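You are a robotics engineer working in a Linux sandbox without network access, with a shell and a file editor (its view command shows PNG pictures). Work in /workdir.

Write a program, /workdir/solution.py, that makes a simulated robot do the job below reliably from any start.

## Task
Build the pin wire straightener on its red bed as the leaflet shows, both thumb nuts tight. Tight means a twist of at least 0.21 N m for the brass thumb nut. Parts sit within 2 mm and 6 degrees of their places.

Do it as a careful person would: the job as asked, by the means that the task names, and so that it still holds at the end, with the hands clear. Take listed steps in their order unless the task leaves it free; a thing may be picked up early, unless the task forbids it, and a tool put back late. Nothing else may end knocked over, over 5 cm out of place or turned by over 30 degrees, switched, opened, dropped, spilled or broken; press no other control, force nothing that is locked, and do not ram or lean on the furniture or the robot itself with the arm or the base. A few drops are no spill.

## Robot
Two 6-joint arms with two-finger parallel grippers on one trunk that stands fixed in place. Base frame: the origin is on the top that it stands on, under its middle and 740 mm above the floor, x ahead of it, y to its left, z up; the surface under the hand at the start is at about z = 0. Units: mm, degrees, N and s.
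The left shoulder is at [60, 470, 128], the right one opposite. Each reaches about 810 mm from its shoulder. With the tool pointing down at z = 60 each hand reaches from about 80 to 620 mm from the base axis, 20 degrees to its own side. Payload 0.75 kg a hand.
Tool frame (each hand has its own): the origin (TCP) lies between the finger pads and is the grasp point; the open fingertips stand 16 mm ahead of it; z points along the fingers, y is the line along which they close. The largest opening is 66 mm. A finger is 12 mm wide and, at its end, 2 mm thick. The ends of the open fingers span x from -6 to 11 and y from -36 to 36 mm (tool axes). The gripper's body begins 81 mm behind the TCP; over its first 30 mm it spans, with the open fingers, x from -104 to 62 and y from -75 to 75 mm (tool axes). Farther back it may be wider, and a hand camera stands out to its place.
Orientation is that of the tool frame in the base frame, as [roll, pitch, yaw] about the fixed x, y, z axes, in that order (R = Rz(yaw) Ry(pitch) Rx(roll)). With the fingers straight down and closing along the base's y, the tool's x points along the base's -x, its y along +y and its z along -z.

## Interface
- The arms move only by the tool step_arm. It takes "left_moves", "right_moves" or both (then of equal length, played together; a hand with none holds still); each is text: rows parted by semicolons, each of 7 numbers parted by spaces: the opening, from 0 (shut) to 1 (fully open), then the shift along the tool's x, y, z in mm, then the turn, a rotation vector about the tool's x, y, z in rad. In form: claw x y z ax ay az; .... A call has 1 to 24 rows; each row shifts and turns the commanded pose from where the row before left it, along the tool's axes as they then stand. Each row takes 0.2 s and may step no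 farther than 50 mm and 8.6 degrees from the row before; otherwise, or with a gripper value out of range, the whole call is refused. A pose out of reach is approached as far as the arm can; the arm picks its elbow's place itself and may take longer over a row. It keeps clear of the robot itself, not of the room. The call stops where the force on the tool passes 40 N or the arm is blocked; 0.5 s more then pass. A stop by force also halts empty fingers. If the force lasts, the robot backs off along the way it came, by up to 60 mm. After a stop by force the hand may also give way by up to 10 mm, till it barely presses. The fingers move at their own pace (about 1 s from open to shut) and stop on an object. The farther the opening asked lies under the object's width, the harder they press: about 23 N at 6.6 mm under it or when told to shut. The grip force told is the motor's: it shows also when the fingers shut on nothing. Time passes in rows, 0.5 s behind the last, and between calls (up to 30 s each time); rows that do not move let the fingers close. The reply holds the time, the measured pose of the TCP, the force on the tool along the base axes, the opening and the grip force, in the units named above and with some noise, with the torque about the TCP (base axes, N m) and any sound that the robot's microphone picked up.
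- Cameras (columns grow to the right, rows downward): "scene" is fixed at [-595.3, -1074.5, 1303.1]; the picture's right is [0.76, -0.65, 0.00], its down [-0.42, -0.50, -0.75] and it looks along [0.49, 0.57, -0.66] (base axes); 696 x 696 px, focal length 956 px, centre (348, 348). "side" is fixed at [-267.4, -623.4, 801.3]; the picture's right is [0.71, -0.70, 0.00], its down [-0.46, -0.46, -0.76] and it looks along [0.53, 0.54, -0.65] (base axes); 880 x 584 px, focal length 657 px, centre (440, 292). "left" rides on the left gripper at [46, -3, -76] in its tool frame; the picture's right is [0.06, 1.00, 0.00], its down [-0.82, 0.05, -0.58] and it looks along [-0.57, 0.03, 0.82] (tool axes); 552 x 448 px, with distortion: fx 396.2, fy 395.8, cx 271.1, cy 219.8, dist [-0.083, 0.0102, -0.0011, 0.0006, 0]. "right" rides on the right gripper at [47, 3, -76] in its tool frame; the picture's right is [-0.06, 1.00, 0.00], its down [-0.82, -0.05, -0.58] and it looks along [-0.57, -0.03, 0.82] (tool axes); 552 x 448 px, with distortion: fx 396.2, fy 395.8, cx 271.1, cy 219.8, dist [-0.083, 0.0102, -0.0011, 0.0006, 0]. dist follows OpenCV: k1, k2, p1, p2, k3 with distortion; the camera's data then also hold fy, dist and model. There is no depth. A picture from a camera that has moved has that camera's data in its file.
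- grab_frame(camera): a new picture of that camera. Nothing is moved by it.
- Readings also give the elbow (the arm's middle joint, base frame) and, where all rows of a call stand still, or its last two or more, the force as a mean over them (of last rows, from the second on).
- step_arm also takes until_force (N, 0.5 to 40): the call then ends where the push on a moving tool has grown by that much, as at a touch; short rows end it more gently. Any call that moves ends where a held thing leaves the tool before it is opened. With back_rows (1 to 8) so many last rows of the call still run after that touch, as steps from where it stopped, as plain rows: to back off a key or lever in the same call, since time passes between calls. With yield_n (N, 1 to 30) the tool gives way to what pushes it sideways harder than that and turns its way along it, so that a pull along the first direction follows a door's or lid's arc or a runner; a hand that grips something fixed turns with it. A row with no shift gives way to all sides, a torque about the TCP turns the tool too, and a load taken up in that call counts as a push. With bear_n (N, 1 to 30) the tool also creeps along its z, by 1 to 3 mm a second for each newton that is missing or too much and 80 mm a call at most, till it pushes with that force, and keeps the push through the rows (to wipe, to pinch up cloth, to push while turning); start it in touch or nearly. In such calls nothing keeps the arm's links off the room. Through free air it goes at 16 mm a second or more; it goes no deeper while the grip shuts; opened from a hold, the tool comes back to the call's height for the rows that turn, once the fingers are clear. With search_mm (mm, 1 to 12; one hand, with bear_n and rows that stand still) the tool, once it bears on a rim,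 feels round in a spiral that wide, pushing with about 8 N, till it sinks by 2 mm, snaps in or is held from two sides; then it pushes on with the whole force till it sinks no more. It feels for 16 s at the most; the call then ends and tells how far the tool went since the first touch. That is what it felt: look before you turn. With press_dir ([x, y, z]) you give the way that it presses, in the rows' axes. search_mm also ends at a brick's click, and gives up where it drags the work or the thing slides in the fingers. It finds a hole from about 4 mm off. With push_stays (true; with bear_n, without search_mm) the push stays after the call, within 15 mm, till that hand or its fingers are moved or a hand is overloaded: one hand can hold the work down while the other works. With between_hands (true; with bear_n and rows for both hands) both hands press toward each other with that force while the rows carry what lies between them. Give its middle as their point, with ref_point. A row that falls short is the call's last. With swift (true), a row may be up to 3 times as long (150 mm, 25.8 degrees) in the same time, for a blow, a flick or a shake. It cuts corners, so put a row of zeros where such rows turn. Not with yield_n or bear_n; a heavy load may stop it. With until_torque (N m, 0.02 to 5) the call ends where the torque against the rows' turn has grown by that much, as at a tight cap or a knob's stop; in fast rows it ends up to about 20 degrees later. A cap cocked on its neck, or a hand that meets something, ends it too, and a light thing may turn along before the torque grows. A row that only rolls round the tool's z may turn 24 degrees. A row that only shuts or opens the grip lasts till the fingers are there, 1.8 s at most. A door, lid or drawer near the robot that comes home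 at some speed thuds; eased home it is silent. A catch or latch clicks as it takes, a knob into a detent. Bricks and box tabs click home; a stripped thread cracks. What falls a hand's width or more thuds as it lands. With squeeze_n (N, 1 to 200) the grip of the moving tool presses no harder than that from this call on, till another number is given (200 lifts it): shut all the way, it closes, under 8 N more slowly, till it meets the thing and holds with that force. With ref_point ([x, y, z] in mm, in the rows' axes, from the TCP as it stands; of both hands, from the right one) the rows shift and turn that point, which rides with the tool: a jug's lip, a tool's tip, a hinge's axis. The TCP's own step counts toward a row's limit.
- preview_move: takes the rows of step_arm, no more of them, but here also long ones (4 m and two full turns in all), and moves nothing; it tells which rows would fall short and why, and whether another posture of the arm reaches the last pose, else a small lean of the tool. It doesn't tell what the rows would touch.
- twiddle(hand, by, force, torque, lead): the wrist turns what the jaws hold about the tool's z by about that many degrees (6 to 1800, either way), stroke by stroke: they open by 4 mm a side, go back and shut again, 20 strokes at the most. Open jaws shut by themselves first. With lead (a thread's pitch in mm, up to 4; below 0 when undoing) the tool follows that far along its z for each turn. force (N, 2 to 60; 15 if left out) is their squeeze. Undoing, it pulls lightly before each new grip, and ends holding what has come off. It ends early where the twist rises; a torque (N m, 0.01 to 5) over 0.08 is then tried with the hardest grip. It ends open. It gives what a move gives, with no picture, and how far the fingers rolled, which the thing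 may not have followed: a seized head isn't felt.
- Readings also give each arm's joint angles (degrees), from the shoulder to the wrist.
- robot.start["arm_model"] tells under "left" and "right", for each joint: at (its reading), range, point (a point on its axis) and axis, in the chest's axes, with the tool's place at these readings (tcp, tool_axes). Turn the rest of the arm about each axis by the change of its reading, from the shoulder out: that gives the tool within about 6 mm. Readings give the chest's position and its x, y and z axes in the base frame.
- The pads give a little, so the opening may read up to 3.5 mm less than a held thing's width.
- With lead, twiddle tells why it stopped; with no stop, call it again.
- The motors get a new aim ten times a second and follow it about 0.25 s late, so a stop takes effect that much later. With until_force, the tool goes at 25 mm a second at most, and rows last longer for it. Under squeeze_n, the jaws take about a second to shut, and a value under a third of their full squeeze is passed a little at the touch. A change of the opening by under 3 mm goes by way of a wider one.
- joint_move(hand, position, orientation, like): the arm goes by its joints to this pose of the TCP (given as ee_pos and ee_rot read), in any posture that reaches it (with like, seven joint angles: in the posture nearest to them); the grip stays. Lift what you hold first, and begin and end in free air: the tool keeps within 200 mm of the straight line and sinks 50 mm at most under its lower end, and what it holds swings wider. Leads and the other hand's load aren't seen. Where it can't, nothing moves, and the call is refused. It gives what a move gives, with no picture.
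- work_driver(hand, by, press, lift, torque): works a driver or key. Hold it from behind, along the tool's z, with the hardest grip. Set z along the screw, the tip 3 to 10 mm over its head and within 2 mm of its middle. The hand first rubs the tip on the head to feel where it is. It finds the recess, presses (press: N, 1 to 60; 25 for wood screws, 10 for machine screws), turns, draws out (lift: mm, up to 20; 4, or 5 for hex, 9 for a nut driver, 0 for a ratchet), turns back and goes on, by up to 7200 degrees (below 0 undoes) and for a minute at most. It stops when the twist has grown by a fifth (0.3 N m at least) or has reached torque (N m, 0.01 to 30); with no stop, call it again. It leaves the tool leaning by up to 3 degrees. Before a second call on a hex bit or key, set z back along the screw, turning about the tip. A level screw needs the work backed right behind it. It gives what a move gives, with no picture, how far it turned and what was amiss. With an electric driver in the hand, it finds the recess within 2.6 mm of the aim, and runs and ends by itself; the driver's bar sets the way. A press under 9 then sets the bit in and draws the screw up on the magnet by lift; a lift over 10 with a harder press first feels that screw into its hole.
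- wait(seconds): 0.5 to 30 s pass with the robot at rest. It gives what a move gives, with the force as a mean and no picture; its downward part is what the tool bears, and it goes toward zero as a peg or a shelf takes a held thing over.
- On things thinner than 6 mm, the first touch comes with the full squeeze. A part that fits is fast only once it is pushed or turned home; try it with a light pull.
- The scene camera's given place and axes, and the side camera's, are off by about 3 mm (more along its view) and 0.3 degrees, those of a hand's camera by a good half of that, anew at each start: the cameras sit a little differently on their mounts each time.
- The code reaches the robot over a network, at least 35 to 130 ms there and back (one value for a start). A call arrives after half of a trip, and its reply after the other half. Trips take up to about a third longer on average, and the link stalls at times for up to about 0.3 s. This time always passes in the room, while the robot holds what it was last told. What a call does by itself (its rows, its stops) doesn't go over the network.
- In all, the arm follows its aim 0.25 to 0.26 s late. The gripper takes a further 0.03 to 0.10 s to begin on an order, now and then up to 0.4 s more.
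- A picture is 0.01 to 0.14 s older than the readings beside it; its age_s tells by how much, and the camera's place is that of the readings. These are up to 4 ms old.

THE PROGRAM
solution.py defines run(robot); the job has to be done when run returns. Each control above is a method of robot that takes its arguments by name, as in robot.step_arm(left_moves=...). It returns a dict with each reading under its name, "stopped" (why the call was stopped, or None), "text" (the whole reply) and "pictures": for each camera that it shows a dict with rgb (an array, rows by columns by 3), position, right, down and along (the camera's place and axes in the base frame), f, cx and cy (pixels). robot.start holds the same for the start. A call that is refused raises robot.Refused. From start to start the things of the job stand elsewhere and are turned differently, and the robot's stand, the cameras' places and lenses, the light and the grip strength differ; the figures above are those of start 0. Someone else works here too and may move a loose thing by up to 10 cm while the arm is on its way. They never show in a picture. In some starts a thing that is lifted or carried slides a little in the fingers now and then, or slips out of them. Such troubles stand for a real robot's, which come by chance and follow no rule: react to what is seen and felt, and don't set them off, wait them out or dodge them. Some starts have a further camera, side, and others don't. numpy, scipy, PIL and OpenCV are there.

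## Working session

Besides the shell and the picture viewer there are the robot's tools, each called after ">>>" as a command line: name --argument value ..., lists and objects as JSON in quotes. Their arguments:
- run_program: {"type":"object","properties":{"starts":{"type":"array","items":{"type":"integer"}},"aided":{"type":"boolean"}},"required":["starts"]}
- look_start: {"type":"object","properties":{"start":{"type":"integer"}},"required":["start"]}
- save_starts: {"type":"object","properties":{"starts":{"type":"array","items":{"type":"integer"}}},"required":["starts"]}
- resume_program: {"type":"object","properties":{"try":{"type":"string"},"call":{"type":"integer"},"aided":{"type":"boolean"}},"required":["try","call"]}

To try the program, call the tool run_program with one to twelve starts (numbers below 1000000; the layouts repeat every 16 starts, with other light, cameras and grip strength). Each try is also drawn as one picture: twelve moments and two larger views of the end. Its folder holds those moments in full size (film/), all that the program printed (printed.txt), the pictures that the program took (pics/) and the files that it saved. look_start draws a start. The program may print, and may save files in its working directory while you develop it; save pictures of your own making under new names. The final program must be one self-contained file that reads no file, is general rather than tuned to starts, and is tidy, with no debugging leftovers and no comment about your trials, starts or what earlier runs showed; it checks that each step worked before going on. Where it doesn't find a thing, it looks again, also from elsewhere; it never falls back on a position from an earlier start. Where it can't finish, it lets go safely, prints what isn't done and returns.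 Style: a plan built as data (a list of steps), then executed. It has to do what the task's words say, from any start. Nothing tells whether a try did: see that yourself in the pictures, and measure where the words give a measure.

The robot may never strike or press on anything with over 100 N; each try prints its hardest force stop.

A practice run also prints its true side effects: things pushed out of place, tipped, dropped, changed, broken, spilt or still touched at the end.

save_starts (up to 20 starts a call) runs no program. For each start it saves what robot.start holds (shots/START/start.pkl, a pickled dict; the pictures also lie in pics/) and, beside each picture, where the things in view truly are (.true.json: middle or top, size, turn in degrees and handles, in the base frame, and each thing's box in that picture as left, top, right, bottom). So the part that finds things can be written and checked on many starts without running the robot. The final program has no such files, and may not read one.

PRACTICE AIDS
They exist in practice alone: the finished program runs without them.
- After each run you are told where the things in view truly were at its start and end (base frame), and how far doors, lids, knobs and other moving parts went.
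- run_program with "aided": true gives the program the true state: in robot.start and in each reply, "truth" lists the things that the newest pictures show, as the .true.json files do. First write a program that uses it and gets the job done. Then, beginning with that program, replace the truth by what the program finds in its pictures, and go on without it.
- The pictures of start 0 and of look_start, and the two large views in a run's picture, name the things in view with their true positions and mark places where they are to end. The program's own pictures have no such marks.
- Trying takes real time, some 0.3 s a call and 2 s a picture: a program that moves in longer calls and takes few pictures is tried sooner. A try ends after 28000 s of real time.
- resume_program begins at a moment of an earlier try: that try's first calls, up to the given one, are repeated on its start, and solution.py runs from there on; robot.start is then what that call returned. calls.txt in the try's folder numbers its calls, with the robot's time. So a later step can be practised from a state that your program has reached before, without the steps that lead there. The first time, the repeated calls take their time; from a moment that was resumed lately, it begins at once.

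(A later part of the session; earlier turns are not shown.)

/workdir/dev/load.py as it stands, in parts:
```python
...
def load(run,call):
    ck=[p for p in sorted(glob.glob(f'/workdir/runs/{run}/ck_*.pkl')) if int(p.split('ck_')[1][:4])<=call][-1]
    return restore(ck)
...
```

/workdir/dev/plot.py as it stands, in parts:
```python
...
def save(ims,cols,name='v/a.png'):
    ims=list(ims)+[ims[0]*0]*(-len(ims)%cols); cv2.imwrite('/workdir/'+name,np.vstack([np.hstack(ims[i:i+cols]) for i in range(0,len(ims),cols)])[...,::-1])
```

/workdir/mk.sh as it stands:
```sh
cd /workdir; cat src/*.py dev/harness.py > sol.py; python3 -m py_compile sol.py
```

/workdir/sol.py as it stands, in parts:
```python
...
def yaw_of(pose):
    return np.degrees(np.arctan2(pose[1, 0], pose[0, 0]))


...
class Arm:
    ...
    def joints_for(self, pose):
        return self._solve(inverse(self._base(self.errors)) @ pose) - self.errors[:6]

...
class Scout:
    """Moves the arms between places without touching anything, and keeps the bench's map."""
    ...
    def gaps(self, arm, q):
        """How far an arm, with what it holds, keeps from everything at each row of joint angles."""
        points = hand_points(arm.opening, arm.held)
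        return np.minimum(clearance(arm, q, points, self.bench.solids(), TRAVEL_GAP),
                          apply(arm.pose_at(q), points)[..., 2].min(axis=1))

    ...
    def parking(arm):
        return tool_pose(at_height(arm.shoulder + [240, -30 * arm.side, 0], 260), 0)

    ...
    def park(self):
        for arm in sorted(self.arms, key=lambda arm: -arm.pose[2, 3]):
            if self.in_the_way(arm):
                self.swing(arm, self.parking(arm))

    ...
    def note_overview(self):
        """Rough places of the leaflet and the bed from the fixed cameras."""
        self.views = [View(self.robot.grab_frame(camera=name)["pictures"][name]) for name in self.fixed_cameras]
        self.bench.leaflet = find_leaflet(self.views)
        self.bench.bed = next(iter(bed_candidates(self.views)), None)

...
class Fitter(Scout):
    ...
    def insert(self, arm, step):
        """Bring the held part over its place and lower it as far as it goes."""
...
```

```bash
cd /workdir && cat src/10_core.py src/20_arm.py
```

```text
"""Build the pin wire straightener on its red bed.

The arms' readings are some millimetres and degrees off, so each arm is first calibrated
with its hand camera against the five holes of the bare bed.  Every part is then looked at
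just before it is taken, measured again in the fingers, steered over its place by feedback
on the readings, and looked at once more when it has been let go.

Units are mm and degrees.  Poses are 4 x 4 matrices in the base frame.
"""
import itertools
from dataclasses import dataclass, replace

import cv2
import numpy as np
from scipy.optimize import least_squares
from scipy.spatial.transform import Rotation

# ---------------------------------------------------------------------------------------
# The kit.  Places are given in the bed's frame, whose origin is on the table under its middle.
# ---------------------------------------------------------------------------------------

HOLES = np.array([(17.5, -56), (-17.5, -28), (17.5, 0), (-17.5, 28), (17.5, 56)])
STUDS = np.array([(0.0, -98), (0.0, 98)])
HOLE_RADIUS, HOLE_FLOOR, BED_TOP = 5.1, 6.0, 20.0
POST_TOP, THREAD_START, STUD_TOP = 48.0, 61.5, 68.0
PITCH, HEAD_HEIGHT = 1.25, 10.0  # of the thumb nuts
PLATE_HOLES, PLATE_BORES = np.vstack([HOLES, STUDS]), [5.6] * 5 + [4.6] * 2
RACK_SLOTS = np.array([(0.0, y) for y in (-84, -42, 0, 42, 84)])
RACK_FLOOR, RACK_TOP, STAND_TOP = 8.0, 26.0, 18.0
LEAFLET_WIDTH, LEAFLET_HEIGHT, LEAFLET_SETBACK, LEAFLET_DEPTH = 420.0, 273.0, 130.0, 195.0
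# The share of the table that belongs to this kit: beyond it are walls and another kit.
WORK_DEPTH, WORK_LEFT, WORK_RIGHT = 400.0, 610.0, -520.0


@dataclass(frozen=True)
class Kind:
    """A kind of part.  A part's frame has its origin in the middle of its top face."""
    name: str
    count: int
    width: float
    length: float
    height: float
    grip: float  # how far under the top face the fingertips hold it
    face: float = 0.0  # radius of the top face of a round part
    bore: float = 0.0
    brass: bool = False

    @property
    def barrel(self):
        """The length of a round part's thickest stretch, from its top face on."""
        return HEAD_HEIGHT if self is NUT else self.height

    @property
    def hue(self):
        """Weights of the logarithms of red, green and blue that tell the part from the table."""
        return np.array([0, 1, -1] if self.brass else [-1, 0, 1])


AXLE = Kind("axle", 5, 10, 10, 52, grip=22, face=3.7)
SPACER = Kind("spacer", 5, 19, 19, 9, grip=8, face=9.4, bore=5.5, brass=True)
ROLLER = Kind("roller", 5, 36, 36, 18, grip=17, face=17.8, bore=5.5)
PLATE = Kind("bridge plate", 1, 54, 228, 6, grip=6.5)
NUT = Kind("thumb nut", 2, 28, 28, 17, grip=11, face=13.3, bore=4.2, brass=True)
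UPTURNED_NUT = replace(NUT, grip=16, face=8.05, bore=4.55)  # lying on its head, with its collar up
RINGS = (SPACER, ROLLER, NUT, UPTURNED_NUT)


@dataclass(eq=False)
class Part:
    kind: Kind
    pose: np.ndarray
    quality: float = 1.0
    built: bool = False

    @property
    def place(self):
        return self.pose[:3, 3]

    @property
    def foot(self):
        return apply(self.pose, -UP * self.kind.height)

    @property
    def lying(self):
        """Whether an axle lies on its side or a ring on its rim.  The part's x then points upward."""
        return self.pose[2, 2] < (0.9 if self.kind is AXLE else 0.5)

    @property
    def tumbled(self):
        """Whether an axle has fallen over, the plate leans steeply, or a ring isn't flat on the table."""
        if self.kind in RINGS:
            return self.pose[2, 2] < 0.997 or abs(self.place[2] - self.kind.height) > 3
        return self.pose[2, 2] < 0.96 if self.kind is PLATE else self.lying

    def swap_ends(self):
        self.pose = self.pose @ shift(-UP * self.kind.height) @ turn("x", 180)


class Trouble(Exception):
    """An attempt went wrong; the step may be tried again."""


MISHAPS = (Trouble, ValueError, cv2.error)  # a fit to a poor picture may also fail in its numbers


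# ---------------------------------------------------------------------------------------
# Geometry
# ---------------------------------------------------------------------------------------

UP = np.array([0.0, 0.0, 1.0])


def turn(axis, degrees):
    """Pose(s) turned about one coordinate axis."""
    angle = np.radians(degrees)
    i = "xyz".index(axis)
    j, k = (i + 1) % 3, (i + 2) % 3
    pose = np.zeros(np.shape(angle) + (4, 4))
    pose[..., i, i] = pose[..., 3, 3] = 1
    pose[..., j, j] = pose[..., k, k] = np.cos(angle)
    pose[..., k, j], pose[..., j, k] = np.sin(angle), -np.sin(angle)
    return pose


def shift(offset):
    """Pose(s) shifted by an offset."""
    offset = np.asarray(offset, float)
    pose = np.tile(np.eye(4), offset.shape[:-1] + (1, 1))
    pose[..., :3, 3] = offset
    return pose


def nudge(offset, degrees):
    """A pose from an offset and a rotation vector."""
    pose = shift(offset)
    pose[:3, :3] = Rotation.from_rotvec(np.radians(degrees)).as_matrix()
    return pose


def flat_pose(x, y, yaw):
    return shift([x, y, 0]) @ turn("z", yaw)


def inverse(pose):
    return np.linalg.inv(pose)


def apply(pose, points):
    """Points carried by one pose, or by each of several."""
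    points = np.asarray(points, float)
    origin = pose[..., :3, 3] if points.ndim == 1 else pose[..., None, :3, 3]
    return points @ np.swapaxes(pose[..., :3, :3], -1, -2) + origin


def at_height(xy, z):
    xy = np.asarray(xy, float)[..., :2]
    return np.concatenate([xy, np.full(xy.shape[:-1] + (1,), float(z))], axis=-1)


def norm(vectors):
    return np.linalg.norm(vectors, axis=-1)


def angle_of(pose):
    """How far a pose is turned, in degrees."""
    cosine = (np.trace(pose[..., :3, :3], axis1=-2, axis2=-1) - 1) / 2
    return np.degrees(np.arccos(np.clip(cosine, -1, 1)))


def yaw_of(pose):
    return np.degrees(np.arctan2(pose[1, 0], pose[0, 0]))


def tool_pose(place, yaw, lean=0.0, point=(0, 0, 0)):
    """The tool pointing down, leaning towards the heading `yaw`, with its `point` at `place`."""
    attitude = turn("z", yaw) @ turn("y", 180 - np.asarray(lean, float))
    return shift(place) @ attitude @ shift(-np.asarray(point, float))


# ---------------------------------------------------------------------------------------
# An arm
# ---------------------------------------------------------------------------------------

FULL_OPENING = 66.0
CAMERA_PLACE = np.array([46.45, 2.8, -76.1])  # in the right tool's frame; the left one mirrors it
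JOINT_LOW = np.array([-170, -88, 14, -85, 12, -168])
JOINT_HIGH = np.array([170, 78, 162, 85, 122, 168])
# How far each joint rests from its aim after turning forward, and after turning back.
LAG_FORWARD = np.array([-0.15, -0.25, -0.55, -0.2, -0.25, -0.2])
LAG_BACK = np.array([0.15, 1.45, 0.6, 0.2, 0.25, 0.2])
STIFFNESS = 800.0  # N of push per radian that the aim lies under what the tool touches, as seen from the shoulder
# What calibration may find: joint offsets, camera shift and turn, base shift and tilt.
ERROR_SPREAD = np.array([1.0] * 3 + [3.0] * 3 + [1.5] * 3 + [0.15] * 3 + [5.0] * 3 + [0.4] * 2)


class Arm:
    """Kinematics, calibration and motion of one arm.

    Joint angles are those of the ideal linkage that gives the read pose.  The methods take and
    give true poses: the read ones corrected by the calibration in `errors`.
    """

    def __init__(self, robot, hand):
        self.robot, self.hand = robot, hand
        self.side = 1 if hand == "left" else -1
        model = robot.start["arm_model"][hand]
        points = np.array(model["point"])
        self.shoulder = points[1] + robot.start["chest position"]
        self.links = norm(np.diff([points[1], points[3], points[5], model["tcp"]], axis=0))
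        self.errors = np.zeros(len(ERROR_SPREAD))
        self.tint = np.ones(3)
        self.opening = FULL_OPENING
        self.held = None
        self.lag = (LAG_FORWARD + LAG_BACK) / 2
        self.reply = robot.start
        picture = robot.start["pictures"][hand]
        self.mount = inverse(self._reading()) @ camera_pose(picture)
        self.mount[:3, 3] = CAMERA_PLACE * [1, -self.side, 1]
        self.biases = [(camera_pose(picture) @ inverse(self.mount) - self._reading())[:3, 3]]
        self.q = self._solve(self._read_pose())

    # Kinematics

    def frames(self, q):
        """The ideal linkage's elbow, wrist and tool poses."""
        a, b, c, d, e, f = np.moveaxis(q, -1, 0)
        upper, fore, hand = (shift(UP * length) for length in self.links)
        elbow = shift(self.shoulder) @ turn("z", a) @ turn("y", b) @ upper
        wrist = elbow @ turn("y", c) @ fore
        return elbow, wrist, wrist @ turn("z", d) @ turn("y", e) @ turn("z", f) @ hand

    def _solve(self, pose):
        """The ideal linkage's joint angles, elbow up; NaN well beyond its reach."""
        upper, fore, hand = self.links
        x, y, z = np.moveaxis(apply(pose, -UP * hand) - self.shoulder, -1, 0)
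        cosine = (x * x + y * y + z * z - upper ** 2 - fore ** 2) / (2 * upper * fore)
        c = np.where(cosine < 1.02, np.arccos(np.clip(cosine, -1, 1)), np.nan)
        b = np.arctan2(np.hypot(x, y), z) - np.arctan2(fore * np.sin(c), upper + fore * np.cos(c))
        a, b, c = np.degrees([np.arctan2(y, x), b, c])
        w = turn("y", -b - c) @ turn("z", -a) @ pose
        wrist = np.degrees([np.arctan2(w[..., 1, 2], w[..., 0, 2]),
                            np.arctan2(np.hypot(w[..., 0, 2], w[..., 1, 2]), w[..., 2, 2]),
                            np.arctan2(w[..., 2, 1], -w[..., 2, 0])])
        return np.stack([a, b, c, *wrist], axis=-1)

    def _base(self, errors):
        return nudge(self.shoulder + errors[12:15], [*errors[15:], 0]) @ shift(-self.shoulder)

    def pose_at(self, q, errors=None):
        errors = self.errors if errors is None else errors
        return self._base(errors) @ self.frames(q + errors[:6])[2]

    def camera_in_tool(self, errors=None):
        errors = self.errors if errors is None else errors
        return shift(errors[6:9]) @ self.mount @ nudge([0, 0, 0], errors[9:12])

    def joints_for(self, pose):
        return self._solve(inverse(self._base(self.errors)) @ pose) - self.errors[:6]

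    def reaches(self, pose, spare=0.0):
        q = self.joints_for(pose)
        return np.all((q > JOINT_LOW + spare) & (q < JOINT_HIGH - spare), axis=-1)

    def heading_to(self, place):
        offset = np.asarray(place)[:2] - self.shoulder[:2]
        return np.degrees(np.arctan2(offset[1], offset[0]))

    # Readings

    def _reading(self):
        pose = shift(self.reply[self.hand + "_ee_pos"])
        pose[:3, :3] = Rotation.from_euler("xyz", self.reply[self.hand + "_ee_rot"], degrees=True).as_matrix()
        return pose

    def _read_pose(self):
        return shift(np.mean(self.biases, axis=0)) @ self._reading()

    @property
    def pose(self):
        return self.pose_at(self.q)

    @property
    def width(self):
        return self.reply[self.hand + "_grip_width"]

    @property
    def push(self):
        """The upward force on the tool, which the joints' friction hardly blurs."""
        return self.reply[self.hand + "_contact_force"][2]

    @property
    def twist(self):
        """The torque that holds the tool back from turning clockwise, in N m."""
        return self.reply[self.hand + "_ft_torque"][2]

    @property
    def blocked(self):
        """Whether the last move ended at the force limit."""
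        return "force" in (self.reply["stopped"] or "")

    def _take_reply(self, reply, aims):
        """Note the readings, and where in its play each joint now rests."""
        self.reply = reply
        before, self.q = self.q, self._solve(self._read_pose())
        steps = np.diff(np.vstack([before - self.lag, aims]), axis=0)
        expected, travel = self.lag, 0
        for step in steps:
            last, expected = expected, np.clip(expected - step, LAG_FORWARD, LAG_BACK)
            travel = travel + np.abs(step + expected - last)
        moved, asked = self.q - before, steps.sum(axis=0)
        lag = np.clip(self.q - aims[-1], LAG_FORWARD, LAG_BACK)
        lag = np.where((moved > 0.2) & (asked > 0), LAG_FORWARD, lag)
        lag = np.where((moved < -0.2) & (asked < 0), LAG_BACK, lag)
        self.lag = np.where((travel > 2) & (not reply["stopped"]), expected, lag)
        TRACE(self, before, aims[-1])

    def look(self):
        """A picture taken at rest."""
        self.rest()
        picture = self.robot.grab_frame(camera=self.hand)["pictures"][self.hand]
        return View(picture, self, self._solve(camera_pose(picture) @ inverse(self.mount)), self.width)

    def learn_bias(self, view):
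        """The position reading has a constant bias that the camera's data do not have."""
        self.biases.append(self.frames(view.q)[2][:3, 3] - self.reply[self.hand + "_ee_pos"])

    # Motion

    def _rows(self, aims):
        poses = self.frames(np.vstack([self.q - self.lag, aims]))[2]
        steps = inverse(poses[:-1]) @ poses[1:]
        turns = Rotation.from_matrix(steps[:, :3, :3]).as_rotvec()
        rows = np.column_stack([np.full(len(steps), self.opening / FULL_OPENING), steps[:, :3, 3], turns])
        return {self.hand + "_moves": ";".join(" ".join(f"{v:.5f}" for v in row) for row in rows)}

    def send(self, aims, **options):
        """Lead the aim through a list of joint angles."""
        aims = np.array(aims)
        if not np.isfinite(aims).all():
            raise Trouble("a pose is out of reach")
        for chunk in np.array_split(aims, -(-len(aims) // 24)):
            try:
                reply = self.robot.step_arm(**self._rows(chunk), **options)
            except self.robot.Refused as refusal:
                raise Trouble(f"a move was refused ({refusal})") from refusal
            self._take_reply(reply, chunk)
            if self.reply["stopped"]:
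                break
        return self.reply

    def rest(self, rows=1, **options):
        return self.send([self.q - self.lag] * rows, **options)

    def set_opening(self, opening, rows=1, **options):
        self.opening = float(np.clip(opening, 0, FULL_OPENING))
        return self.rest(rows, **options)

    def _aim_for(self, goal, heading):
        """The aim that brings the joints to `goal` when they arrive turning the way of `heading`."""
        edge = np.where(heading > 0, LAG_FORWARD, LAG_BACK)
        return goal - self.lag - (edge - self.lag) * np.clip(np.abs(heading) / 0.12, 0, 1)

    def follow(self, path, pace=40.0, **options):
        """Move along a dense path of joint angles that starts at the present ones, easing in and out."""
        poses = self.frames(path)[2]
        steps = inverse(poses[:-1]) @ poses[1:]
        effort = np.append(0, np.cumsum(np.maximum(norm(steps[:, :3, 3]) / pace, angle_of(steps) / 6.5) + 1e-9))
        count = int(np.ceil(effort[-1])) + (2 if effort[-1] > 0.5 else 0)
        speed = np.minimum(1, np.minimum(np.arange(1, count + 1), np.arange(count, 0, -1)) / 3)
        along = np.cumsum(speed) / speed.sum() * effort[-1]
        goals = np.column_stack([np.interp(along, effort, joint) for joint in path.T])
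        lead = self._aim_for(path[-1], path[-1] - path[int(0.7 * (len(path) - 1))]) - path[-1]
        blend = np.minimum(1, np.arange(1, count + 1) / min(count, 3))[:, None]
        return self.send(goals - self.lag * (1 - blend) + lead * blend, **options)

    def line_to(self, pose):
        """Joint angles along the straight line to a pose."""
        start, share = self.pose, np.linspace(0, 1, 12)[:, None]
        poses = shift(start[:3, 3] + share * (pose[:3, 3] - start[:3, 3]))
        spin = Rotation.from_matrix(pose[:3, :3] @ start[:3, :3].T).as_rotvec()
        poses[:, :3, :3] = Rotation.from_rotvec(share * spin).as_matrix() @ start[:3, :3]
        path = self.joints_for(poses)
        if not np.all(np.abs(np.diff(path, axis=0)) < 45):
            raise Trouble("a pose is out of reach")
        return path

    def move(self, pose, pace=20.0, **options):
        return self.follow(self.line_to(pose), pace, **options)

    def steer(self, pose):
        """One small step towards a pose that takes up most of the play of each joint that has to reverse."""
        step = inverse(self.pose) @ pose
        goal = self.q + (self.joints_for(pose) - self.q) / max(1, norm(step[:3, 3]) / 25, angle_of(step) / 4.5)
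        return self.send([0.6 * self._aim_for(goal, goal - self.q) + 0.4 * (goal - self.lag)])

    def ease(self, wanted=2.0):
        """Raise the aim by as much as makes the tool push harder than wanted."""
        if self.push > wanted + 2:
            rise = (self.push - wanted) * norm((self.pose[:3, 3] - self.shoulder)[:2]) / STIFFNESS
            self.send([self.joints_for(shift(UP * rise) @ self.pose) - self.lag])

    def retreat(self, pose):
        """Move to a pose, and make sure that the tool has risen that far unless it is blocked."""
        for _ in range(3):
            self.move(pose, 10)
            if self.blocked or self.pose[2, 3] > pose[2, 3] - 10:
                break

    def lift(self, rise):
        self.retreat(shift(UP * rise) @ self.pose)

    def roll(self, degrees, pace, **options):
        """Turn the last joint alone; clockwise from above is positive."""
        shares = np.linspace(0, 1, 1 + int(np.ceil(abs(degrees) / pace + 1e-6)))[1:, None]
        return self.send(self.q - self.lag + shares * [0, 0, 0, 0, 0, degrees], **options)
```

View /workdir/runs/033_start172/film.png

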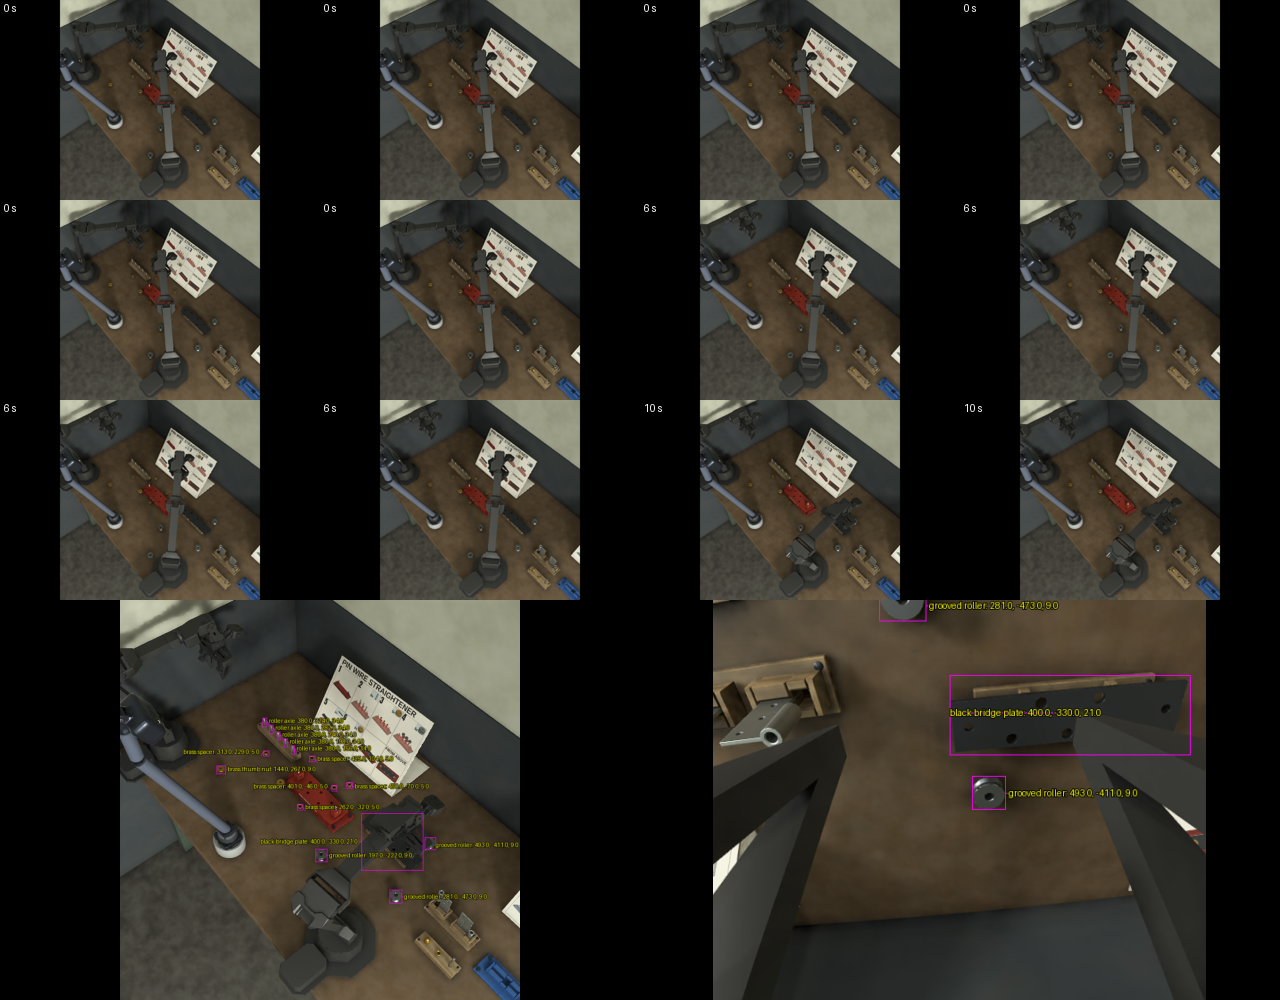

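>>> save_starts --starts '[172]'

```text
shots/172: start.pkl, pics/000_scene.true.json, pics/000_right.true.json, pics/000_left.true.json, pics/000_side.true.json
```

```bash
cd /workdir && cat src/40_bench.py
```

```text
# ---------------------------------------------------------------------------------------
# What stands on the table, and how far a hand keeps from it
# ---------------------------------------------------------------------------------------

class Solid:
    """A box with rounded upright edges, given by the pose of the middle of its top."""

    def __init__(self, top, size, rounding=0.0):
        self.to_local = inverse(top @ shift([0, 0, -size[2] / 2]))
        self.half, self.rounding = np.array(size) / 2 - [rounding, rounding, 0], rounding
        self.top = top[2, 3] if top[2, 2] > 0.999 else np.inf

    def distance(self, points):
        def beyond(a, b):
            return np.hypot(np.maximum(a, 0), np.maximum(b, 0)) + np.minimum(np.maximum(a, b), 0)

        x, y, z = np.moveaxis(np.abs(apply(self.to_local, points)) - self.half, -1, 0)
        return beyond(beyond(x, y) - self.rounding, z)


def block(frame, x, y, top, width, length, rounding=0.0):
    """A solid that stands on the table."""
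    return Solid(frame @ shift([x, y, top]), [width, length, top + 50], rounding)


def pillar(frame, x, y, top, radius):
    return block(frame, x, y, top, 2 * radius, 2 * radius, radius)


def slope(frame, foot, head, thickness, width):
    """A solid that leans from its foot (x, z) to its head (x, z)."""
    run, rise = np.subtract(head, foot)
    top = frame @ shift([head[0], 0, head[1]]) @ turn("y", np.degrees(np.arctan2(run, rise)))
    return Solid(top, [thickness, width, np.hypot(run, rise)])


def box_points(low, high, counts):
    return np.array(list(itertools.product(*map(np.linspace, low, high, counts))))


HAND_BODY = np.vstack([box_points((-32, -75, -111), (32, 75, -81), (3, 7, 2)),
                       box_points((-110, -25, -140), (-45, 25, -81), (3, 3, 2)),
                       box_points((-25, -40, -225), (25, 40, -140), (2, 3, 3)),
                       box_points((33, -15, -95), (62, 15, -63), (2, 2, 2))])


def hand_points(opening, held=None):
    """Points on the hand and on what it holds, in the tool's frame."""
    fingers = finger_points(opening, [0, 5, 10, 16, 23, 32, 45, 62, 80], (-5.0, 10.5))
    points = [fingers.reshape(-1, 3), HAND_BODY]
    if held is not None:
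        half = np.array([held.kind.width, held.kind.length, 0]) / 2
        points.append(apply(held.pose, box_points(-half - UP * held.kind.height, half, (2, 7, 2))))
    return np.vstack(points)


class Bench:
    """The places of the bed, the leaflet, the rack, the plate's stand and the parts."""

    def __init__(self, shoulders):
        self.shoulders = shoulders
        self.bed = self.leaflet = self.rack = self.stand = None
        self.parts = []

    def loose(self, kind):
        return [part for part in self.parts if part.kind is kind and not part.built]

    def built(self, kind):
        return [part for part in self.parts if part.kind is kind and part.built]

    def in_work_area(self, points, margin=0.0):
        x, y = np.moveaxis(np.asarray(points)[..., :2] - self.bed[:2, 3], -1, 0)
        return (x < WORK_DEPTH - margin) & (y < WORK_LEFT - margin) & (y > WORK_RIGHT + margin)

    def under_leaflet(self, place):
        """Whether a place lies under or behind the leaflet, as its drawings of the parts seem to."""
        x, y, _ = apply(inverse(self.leaflet), place)
        return x > 8 and abs(y) < LEAFLET_WIDTH / 2

    def on_fixture(self, place):
        """Whether a place lies on the bed, the rack or the plate's stand, or under the leaflet."""
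        areas = [(self.bed, 47, 139), (self.rack, 20, 106), (self.stand, 27, 88)]
        return self.under_leaflet(place) or any(np.all(np.abs(apply(inverse(frame), place)[:2]) < half)
                                                for frame, *half in areas if frame is not None)

    def fixtures(self):
        """The solids that stay where they are: the robot's own, the leaflet, the bounds, the bed and the holders."""
        base, bed, width = np.eye(4), self.bed, LEAFLET_WIDTH + 16
        solids = [pillar(base, 0, 0, 58, 51), pillar(base, 0, 0, 95, 40), slope(base, (0, 60), (-160, 600), 44, 60),
                  slope(self.leaflet, (0, 0), (LEAFLET_SETBACK, LEAFLET_HEIGHT), 16, width),
                  slope(self.leaflet, (LEAFLET_DEPTH, 0), (LEAFLET_SETBACK - 20, LEAFLET_HEIGHT - 40), 30, width)]
        for x, y, _ in self.shoulders:
            solids += [pillar(base, x, y, 90, 68), Solid(shift([x, y, 200]), [196, 196, 110], 98)]
        if bed is not None:
            area = shift(bed[:3, 3])
            solids += [block(area, WORK_DEPTH + 100, 0, 900, 200, 3000),
                       block(area, 0, WORK_LEFT + 100, 900, 3000, 200),
                       block(area, 0, WORK_RIGHT - 200, 105, 400, 400),
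                       block(bed, 0, 0, 11, 94, 278), block(bed, 0, 0, BED_TOP, 80, 228)]
            for x, y in STUDS:
                solids += [block(bed, x, y, POST_TOP, 28, 20), pillar(bed, x, y, STUD_TOP, 4)]
        if self.rack is not None:
            solids.append(block(self.rack, 0, 0, RACK_TOP, 40, 212))
        if self.stand is not None:
            solids.append(block(self.stand, 0, 0, 8, 58, 178))
        return solids

    def solids(self, without=None):
        solids = self.fixtures()
        for part in self.parts:
            if part is not without:
                size = [part.kind.width, part.kind.length, part.kind.height]
                solids.append(Solid(part.pose, size, 0.0 if part.kind is PLATE else part.kind.width / 2))
        return solids

    def room_at(self, place):
        return min(solid.distance(place) for solid in self.solids())


def clearance(arm, q, points, solids, cap):
    """For each row of joint angles, how far the arm and the points on its hand keep from the solids, up to `cap`."""
    elbow, wrist, _ = (frame[:, :3, 3] for frame in arm.frames(q))
    tools = arm.pose_at(q)
    places = np.concatenate([apply(tools, points), np.linspace(elbow, wrist, 5, axis=1)], axis=1).astype(np.float32)
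    radii = np.append(np.zeros(len(points)), [62, 50, 45, 45, 45])
    middles = places.mean(axis=1)
    spans = (norm(places - middles[:, None]) + radii).max(axis=1)
    nearest = np.full(len(q), float(cap))
    for solid in solids:
        rows = solid.distance(middles) - spans < nearest
        columns = (places[..., 2].min(axis=0) - radii < solid.top + cap)
        if rows.any() and columns.any():
            gaps = solid.distance(places[rows][:, columns]) - radii[columns]
            nearest[rows] = np.minimum(nearest[rows], gaps.min(axis=1))
    return nearest


# ---------------------------------------------------------------------------------------
# Choosing how to hold a part
# ---------------------------------------------------------------------------------------

LOOK_BACK, LIFT, HOVER = 55.0, 45.0, 22.0
PICK_GAP = 12.0  # how much wider than a part the fingers open
SLACK = 2.5  # how much larger than life the map's solids and the hand's outline may be
TIP = np.array([3.0, 0.0, FINGER_TIP])
SWING = np.linspace(-40, 50, 10)  # leans that make a quarter turn with the hand clear of the table
HEAVY_REACH = 555.0  # how far out the middle of the hand may be for the shoulder to lift the plate


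def span(kind, held):
    """How far a part keeps the fingers apart when it has this pose in the tool's frame."""
    return kind.height if abs(held[1, 2]) > 0.9 else kind.width


def pick_opening(part, held):
    return span(part.kind, held) + (8.0 if part.tumbled and part.kind in RINGS else PICK_GAP)


def release_opening(kind, held):
    return span(kind, held) + (5.0 if kind is ROLLER else PICK_GAP)


def held_pose(part, lean, spin=0.0):
    """Where a part is to sit in the tool's frame: its grip on the middle of the pads."""
    grip = min(part.kind.grip, 0.6 * part.kind.height) if part.tumbled else part.kind.grip
    dip = max(np.sin(np.radians(lean)) * (corner - TIP[0]) for corner in (-2, 10))
    # Slanting fingertips that only came as far as a ring's axis would squeeze it out.
    past = 5 * np.sin(np.radians(lean)) * (part.kind in RINGS)
    return shift(TIP) @ turn("y", lean - 180) @ shift([-past, 0, grip - dip]) @ turn("z", spin)


@dataclass
class Stance:
    """How an arm stands when the part that it holds is at a pose."""
    arm: Arm
    held: np.ndarray  # the part in the tool's frame
    spin: float  # how far a round part is turned about its axis
    cost: float = 0.0

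    def tool(self, pose):
        return pose @ turn("z", self.spin) @ inverse(self.held)


def best_stance(arm, held, part, solids, rise, shunned=()):
    """The cheapest stance in which to leave a part at its pose coming from `rise` above, or with no rise to take it.

    Tool poses like the `shunned` ones cost more.
    """
    spins = np.zeros(1) if part.kind is PLATE else np.arange(0, 360, 7.5)
    tools = Stance(arm, held, spins).tool(part.pose)
    ways = [shift(UP * share * (rise or LIFT)) @ tools for share in (0, 0.5, 1)]
    if not rise:
        ways += [tools @ shift(-UP * LOOK_BACK * share) for share in (0.5, 1)]
    q = arm.joints_for(np.stack(ways, axis=1))
    room = np.minimum(q - JOINT_LOW, JOINT_HIGH - q).min(axis=1)
    costs = np.where(room.min(axis=1) > 0, 0.0, np.inf)
    if part.kind is PLATE:
        reach = norm((apply(tools, -UP * arm.links[2] / 2) - arm.shoulder)[:, :2])
        costs += np.where(reach < HEAVY_REACH, 0.1 * np.maximum(reach - 500, 0), np.inf)
    rows = np.flatnonzero(np.isfinite(costs))
    if len(rows):
        level = max(apply(tools[rows[0]], TIP)[2], part.place[2] - part.kind.height + 0.5)
        points = hand_points(release_opening(part.kind, held) if rise else pick_opening(part, held))
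        gap = clearance(arm, q[rows].reshape(-1, 6), points, [solid for solid in solids if solid.top > level], 12)
        body = apply(tools[rows], HAND_BODY)[..., 2].min(axis=1)
        gap = np.minimum(gap.reshape(len(rows), -1).min(axis=1), np.where(body > 0, body, -np.inf))
        if part.tumbled and not rise:
            lowest = apply(tools[rows], points)[..., 2].min(axis=1)
            gap = np.minimum(gap, 2 + np.minimum(lowest, clearance(arm, q[rows, 0], points, solids, 12)))
        costs[rows] += np.where(gap > -SLACK, 60 / (np.maximum(gap, 0) + 1) - 20 * np.minimum(gap, 0), np.inf)
        costs[rows] += 0.25 * np.maximum(25 - room[rows], 0).sum(axis=1) + 0.015 * np.abs(q[rows, 0, 5])
        # A nearly straight elbow makes fine moves shaky.
        costs[rows] += (0.012 if rise else 0.003) * np.maximum(70 - q[rows, 0, 2], 0) ** 2
        for other in shunned:
            costs[rows] += 25 * np.exp(-(angle_of(inverse(other) @ tools[rows]) / 30) ** 2)
    return Stance(arm, held, spins[costs.argmin()], costs.min())


def grips_for(part, goal):
    """The poses in the tool's frame that are worth trying for a part, each after its cost, the cheapest first."""
    leans, spins, by_ends = sorted(range(-45, 41, 5), key=abs), [0], []
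    if part.kind is PLATE:
        # Leaning more, the fingers hold the plate by their corners alone and it tips.
        leans, spins = (0, 5, -5, 10, -10, 15, 20), (90, -90)
    elif part.lying and goal[2, 2] > 0.9:
        # Taken at a slant, a part on its side is stood up by a quarter turn.
        leans = (-40, -45, -50, 55) if part.kind is AXLE else (-35, -40, 50, 55, 60)
    elif part.lying:
        # Where an axle has rolled against something, only its ends are free.
        leans = -70, 70, -90, 90
        by_ends = [(25, shift(TIP + [aside, -AXLE.height / 2, -3]) @ turn("x", 90)) for aside in (0, 5, -5)]
    return [(0.2 * abs(lean), held_pose(part, lean, spin)) for lean in leans for spin in spins] + by_ends


def plan_transfer(arms, bench, part, goal, rise, shunned=()):
    """The cheapest pair of stances in which one arm takes a part and leaves it at a goal, and its cost."""
    solids, best, least = bench.solids(without=part), None, np.inf
    for cost, held in grips_for(part, goal):
        if least < cost + 11:
            break
        for arm in arms:
            take = best_stance(arm, held, part, solids, 0, shunned)
            if cost + take.cost + 4 < least:
                leave = best_stance(arm, held, Part(part.kind, goal), solids, rise)
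                if cost + take.cost + leave.cost < least:
                    best, least = (take, leave), cost + take.cost + leave.cost
    return best, least


def free_spots(bench, kind, near, lying=False):
    """Poses in which a part could stand or lie on the table with room for a hand, the nearest to a place first."""
    places = at_height(np.mgrid[120:560:20, -600:600:20].reshape(2, -1).T, kind.width / 2 if lying else kind.height)
    places = places[bench.in_work_area(places, 100)]
    places = places[np.argsort(norm(places - near))]
    yaws = [0, 90, 180, 270] if lying else [0, -30, 30] if kind is PLATE else [0]
    spots = (shift(places)[:, None] @ turn("z", yaws) @ turn("y", -90 * lying)).reshape(-1, 4, 4)
    spine = np.linspace([0, -0.5, 0], [0, 0.5, 0], 7) * (kind.length - kind.width) + UP * (4 - kind.height)
    spine = np.vstack([spine, np.zeros(3)])
    solids = bench.solids() + [pillar(np.eye(4), x, y, 90, 145) for x, y, _ in bench.shoulders]
    room = np.min([solid.distance(apply(spots, spine)) for solid in solids], axis=(0, 2)) - kind.width / 2
    chosen = []
    for spot in spots[room > (20 if kind is PLATE else 30)]:
        if all(norm((spot - other)[:3, 3]) > 50 or angle_of(inverse(other) @ spot) > 1 for other in chosen):
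            chosen.append(spot)
    return chosen


def plan_turn(arms, bench, part, shunned):
    """The stance in which to take an upturned nut, and a place and a heading with room to swing the hand over it."""
    solids, held = bench.solids(without=part), held_pose(part, SWING[0])
    points = hand_points(release_opening(NUT, held))
    stances = sorted((best_stance(arm, held, part, solids, 0, shunned) for arm in arms), key=lambda stance: stance.cost)
    for stance, spot in itertools.product(stances, free_spots(bench, NUT, part.place)[:30]):
        place, arm = at_height(spot[:3, 3], NUT.width / 2), stance.arm
        for yaw in arm.heading_to(place) + np.array([0, 30, -30, 60, -60, 90, -90]):
            poses = np.vstack([tool_pose(place + UP * rise, yaw, SWING, TIP) for rise in (0, LIFT)])
            if (stance.cost < 90 and arm.reaches(poses, 8).all()
                    and clearance(arm, arm.joints_for(poses), points, solids, 15).min() >= 15):
                return stance, place, yaw
    raise Trouble("there is no room to turn the thumb nut over")
```

```bash
cd /workdir && ./mk.sh; cat > /tmp/s172.py <<'E'
import pickle,sys,numpy as np
sys.path.insert(0,'/workdir')
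import sol
from sol import *
np.set_printoptions(precision=1,suppress=True,linewidth=150)
st=pickle.load(open('shots/%s/start.pkl'%sys.argv[1],'rb'))
for k,v in st.items():
    if k not in('pictures','arm_model','text'): print(k,v)
print(st['arm_model']['right']['range'])
class R:
    start=st
    class Refused(Exception): pass
    def grab_frame(self,camera): return st
    def step_arm(self,**k):
        for h,v in k.items():
            print(h); print(v.replace(';','\n'))
        return dict(st,stopped=None)
sol.LOG=print
s=Scout(R())
s.note_overview()
print('leaflet',s.bench.leaflet[:3,3],yaw_of(s.bench.leaflet),'bed',None if s.bench.bed is None else s.bench.bed[:3,3])
for a in s.arms: print(a.hand,a.q,a.joints_for(s.parking(a)), s.gaps(a,a.q[None]))
s.park()
E
python3 /tmp/s172.py 172; cat shots/172/pics/000_scene.true.json | head -c 1500; ls runs/033_start172/film runs/033_start172/pics
```

```text
stopped None
time 0.0
left_ee_pos [377.3, 254.2, 238.3]
left_ee_rot [179.4, -0.7, 179.8]
left_contact_force [-0.6, 1.2, -0.2]
left_ft_torque [0.02, 0.03, -0.01]
left_grip_width 65.9
left_finger_force 0.1
left_joint angles [34.2, 5.3, 0.0, 81.5, -0.1, 94.1, 34.0]
left_elbow [130.1, 422.2, 421.2]
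right_ee_pos [350.7, -39.8, 232.7]
right_ee_rot [-178.9, -0.7, -179.8]
right_contact_force [-0.3, -0.5, -0.1]
right_ft_torque [-0.07, 0.06, -0.01]
right_grip_width 65.9
right_finger_force 0.0
right_joint angles [56.0, 49.2, 0.0, 10.1, 0.0, 122.0, 55.7]
right_elbow [210.5, -250.4, 278.0]
chest position [0.0, 0.1, 127.9]
chest axes [[1.0, -0.0002, 0.0], [0.0002, 1.0, 0.0], [0.0, 0.0, 1.0]]
[[-175.0, 175.0], [-104.0, 70.0], [0.0, 0.0], [2.0, 178.0], [-175.0, 175.0], [-105.0, 126.0], [-175.0, 175.0]]
leaflet [534.   6.   0.] 1.7999999999999994 bed [325.5   6.2   0. ]
left [-34.3  16.6  70.3   0.1  94.  -34.1] [ -7.1 -10.6  94.7   0.   96.   -7.1] [25.]
right [ 56.   57.7   4.2  -0.  119.4  55.7] [  7.1 -10.7  94.7  -0.   96.    7.1] [25.]
  swing left [300.  440.1 260. ] 0 0.0 25.0
left_moves
1.00000 1.93547 12.23008 -3.46378 0.00097 -0.00044 0.00013
1.00000 4.11542 23.22335 -5.52027 0.00149 -0.00109 -0.00004
1.00000 8.86184 33.84324 -6.59573 0.00185 -0.00196 -0.00023
1.00000 11.42723 31.99245 -4.36836 0.00119 -0.00231 -0.00057
1.00000 15.17231 30.54365 -2.68997 0.00086 -0.00258 -0.00059
1.00000 18.89249 28.55442 -0.77611 0.00046 -0.00285 -0.00061
1.00000 14.54404 17.55824 0.67272 0.00004 -0.00203 -0.00042
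1.00000 7.82660 8.26372 0.72373 -0.00007 -0.00105 -0.00021
  swing right [ 300.  -439.9  260. ] 0 0.0 25.0
right_moves
1.00000 -7.11646 -10.08916 -6.71938 -0.00317 -0.00178 -0.00027
1.00000 -12.84899 -20.64984 -11.24658 -0.00361 -0.00218 -0.00018
1.00000 -15.84453 -33.07038 -14.65886 -0.00385 -0.00288 -0.00008
1.00000 -11.65453 -34.70442 -11.35359 -0.00124 -0.00128 0.00028
1.00000 -7.07999 -36.47940 -9.33960 -0.00108 -0.00147 0.00029
1.00000 -2.23998 -37.58159 -7.06052 -0.00090 -0.00165 0.00030
1.00000 2.75346 -37.93473 -4.51578 -0.00069 -0.00182 0.00031
1.00000 7.75974 -37.47494 -1.71527 -0.00045 -0.00197 0.00032
1.00000 12.60836 -36.16275 1.31500 -0.00019 -0.00209 0.00032
1.00000 17.10918 -34.00764 4.52920 0.00010 -0.00218 0.00033
1.00000 21.07132 -31.07628 7.86355 0.00040 -0.00223 0.00034
1.00000 24.32352 -27.49151 11.24026 0.00071 -0.00224 0.00034
1.00000 17.61454 -16.09032 9.34765 0.00065 -0.00148 0.00023
1.00000 9.12889 -7.33555 5.21879 0.00037 -0.00073 0.00011
{"time_s": 0.0, "things": [{"name": "roller axle", "centre": [380.0, 324.0, 34.0], "size": [10.0, 10.0, 52.0], "yaw": -90.0, "tilt": 0, "foot_top_z": [8.0, 60.0], "box": [248, 205, 255, 220]}, {"name": "brass spacer", "centre": [262.0, -32.0, 5.0], "size": [19.0, 19.0, 9.0], "yaw": 92.0, "tilt": 0, "foot_top_z": [0.0, 9.0], "box": [308, 355, 318, 365]}, {"name": "grooved roller", "centre": [197.0, -222.0, 9.0], "size": [36.0, 36.0, 18.0], "yaw": 115.0, "tilt": 0, "foot_top_z": [0.0, 18.0], "box": [340, 433, 360, 455]}, {"name": "roller axle", "centre": [380.0, 282.0, 34.0], "size": [10.0, 10.0, 52.0], "yaw": -90.0, "tilt": 0, "foot_top_z": [8.0, 60.0], "box": [260, 217, 266, 232]}, {"name": "brass spacer", "centre": [313.0, 229.0, 5.0], "size": [19.0, 19.0, 9.0], "yaw": 98.0, "tilt": 0, "foot_top_z": [0.0, 9.0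], "box": [249, 262, 259, 271]}, {"name": "grooved roller", "centre": [281.0, -473.0, 9.0], "size": [36.0, 36.0, 18.0], "yaw": 29.0, "tilt": 0, "foot_top_z": [0.0, 18.0], "box": [469, 504, 490, 527]}, {"name": "roller axle", "centre": [380.0, 240.0, 34.0], "size": [10.0, 10.0, 52.0], "yaw": -90.0, "tilt": 0, "foot_top_z": [8.0, 60.0], "box": [273, 229, 278, 243]}, {"name": "brass spacer", "centre": [401.0, -46.0, 5.0], "size": [19.0, 19.0, 9.0], "yaw": 164.0, "tilt": 0, "foot_top_z": [0.0, 9.0]}, {"name": "grooved roller", "centre": [493.0, -411.0, 9.0], "size": [36.0, 36.0, 18.0], "yaw": 42.0, "tilt": 0, "foot_top_z": [0.0, 18.0], "box": [528, 413, 549, 434]}, {"name": runs/033_start172/film:
00_0s.png
01_0s.png
02_0s.png
03_0s.png
04_0s.png
05_0s.png
06_6s.png
07_6s.png
08_6s.png
09_6s.png
10_10s.png
11_10s.png

runs/033_start172/pics:
000_left.json
000_left.png
000_right.json
000_right.png
000_scene.json
000_scene.png
000_side.json
000_side.png
001_scene.json
001_scene.png
002_side.json
002_side.png
```

```bash
cd /workdir && cat > dev/starts.py <<'E'
import pickle,glob,os,sys
rows=[]
for p in glob.glob('shots/*/start.pkl'):
    n=int(p.split('/')[1]); st=pickle.load(open(p,'rb'))
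    rows.append((n,st['left_ee_pos'],st['left_joint angles'][3],st['right_ee_pos'],st['right_joint angles'][3],st['left_ee_rot'],st['right_ee_rot']))
rows.sort(key=lambda r:min(r[2],r[4]))
print(len(rows))
for r in rows[:int(sys.argv[1])]: print(r[0],r[0]%16,*r[1:5])
import numpy as np
for i in (1,3):
    a=np.array([r[i] for r in rows]); print(a.min(0),a.max(0))
E
python3 dev/starts.py 40
```

```text
19
172 12 [377.3, 254.2, 238.3] 81.5 [350.7, -39.8, 232.7] 10.1
19 3 [280.2, 216.1, 305.2] 77.7 [288.7, -4.4, 236.1] 11.5
20 4 [330.7, 419.3, 283.3] 95.0 [288.9, -5.3, 236.2] 13.6
7 7 [278.7, 218.0, 319.6] 74.5 [351.7, -40.2, 227.3] 16.4
1 1 [379.0, 308.1, 238.3] 87.8 [351.2, -45.7, 239.6] 23.4
6 6 [304.3, 287.6, 340.1] 75.2 [349.7, -47.6, 236.6] 25.6
8 8 [341.2, 241.5, 238.7] 86.7 [286.5, -36.2, 269.3] 28.9
3 3 [375.1, 334.1, 238.4] 91.0 [287.6, -26.0, 236.9] 38.0
12 12 [291.4, 200.0, 266.1] 82.4 [287.1, -27.1, 236.8] 38.7
10 10 [285.4, 209.3, 287.0] 80.2 [347.7, -64.7, 236.5] 39.3
11 11 [304.9, 177.3, 238.4] 82.0 [339.5, -94.4, 237.4] 54.2
14 14 [318.4, 151.7, 238.1] 74.4 [272.2, -96.3, 283.7] 56.1
4 4 [307.6, 283.9, 340.2] 74.0 [395.4, -469.5, 203.2] 99.2
5 5 [264.4, 325.0, 367.7] 77.6 [395.6, -470.9, 203.4] 99.2
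2 2 [297.3, 294.7, 336.0] 78.4 [395.2, -469.9, 203.3] 99.2
0 0 [287.2, 304.7, 334.0] 81.7 [395.6, -469.4, 204.0] 99.2
15 15 [273.7, 317.2, 345.8] 81.9 [395.6, -470.5, 203.6] 99.1
13 13 [273.7, 394.0, 356.2] 84.8 [395.5, -469.6, 203.5] 99.2
9 9 [267.2, 322.2, 330.5] 87.3 [395.3, -470.4, 203.4] 99.2
[264.4 151.7 238.1] [379.  419.3 367.7]
[ 272.2 -470.9  203.2] [395.6  -4.4 283.7]
```

```bash
cd /workdir && python3 - <<'E'
from PIL import Image
ims=[Image.open('runs/033_start172/film/%s.png'%n) for n in ('00_0s','06_6s','11_10s')]
print(ims[0].size)
W=sum(i.width for i in ims)
o=Image.new('RGB',(W,ims[0].height))
x=0
for i in ims: o.paste(i,(x,0)); x+=i.width
o.save('v/f172.png')
E
```

```text
(640, 400)
```

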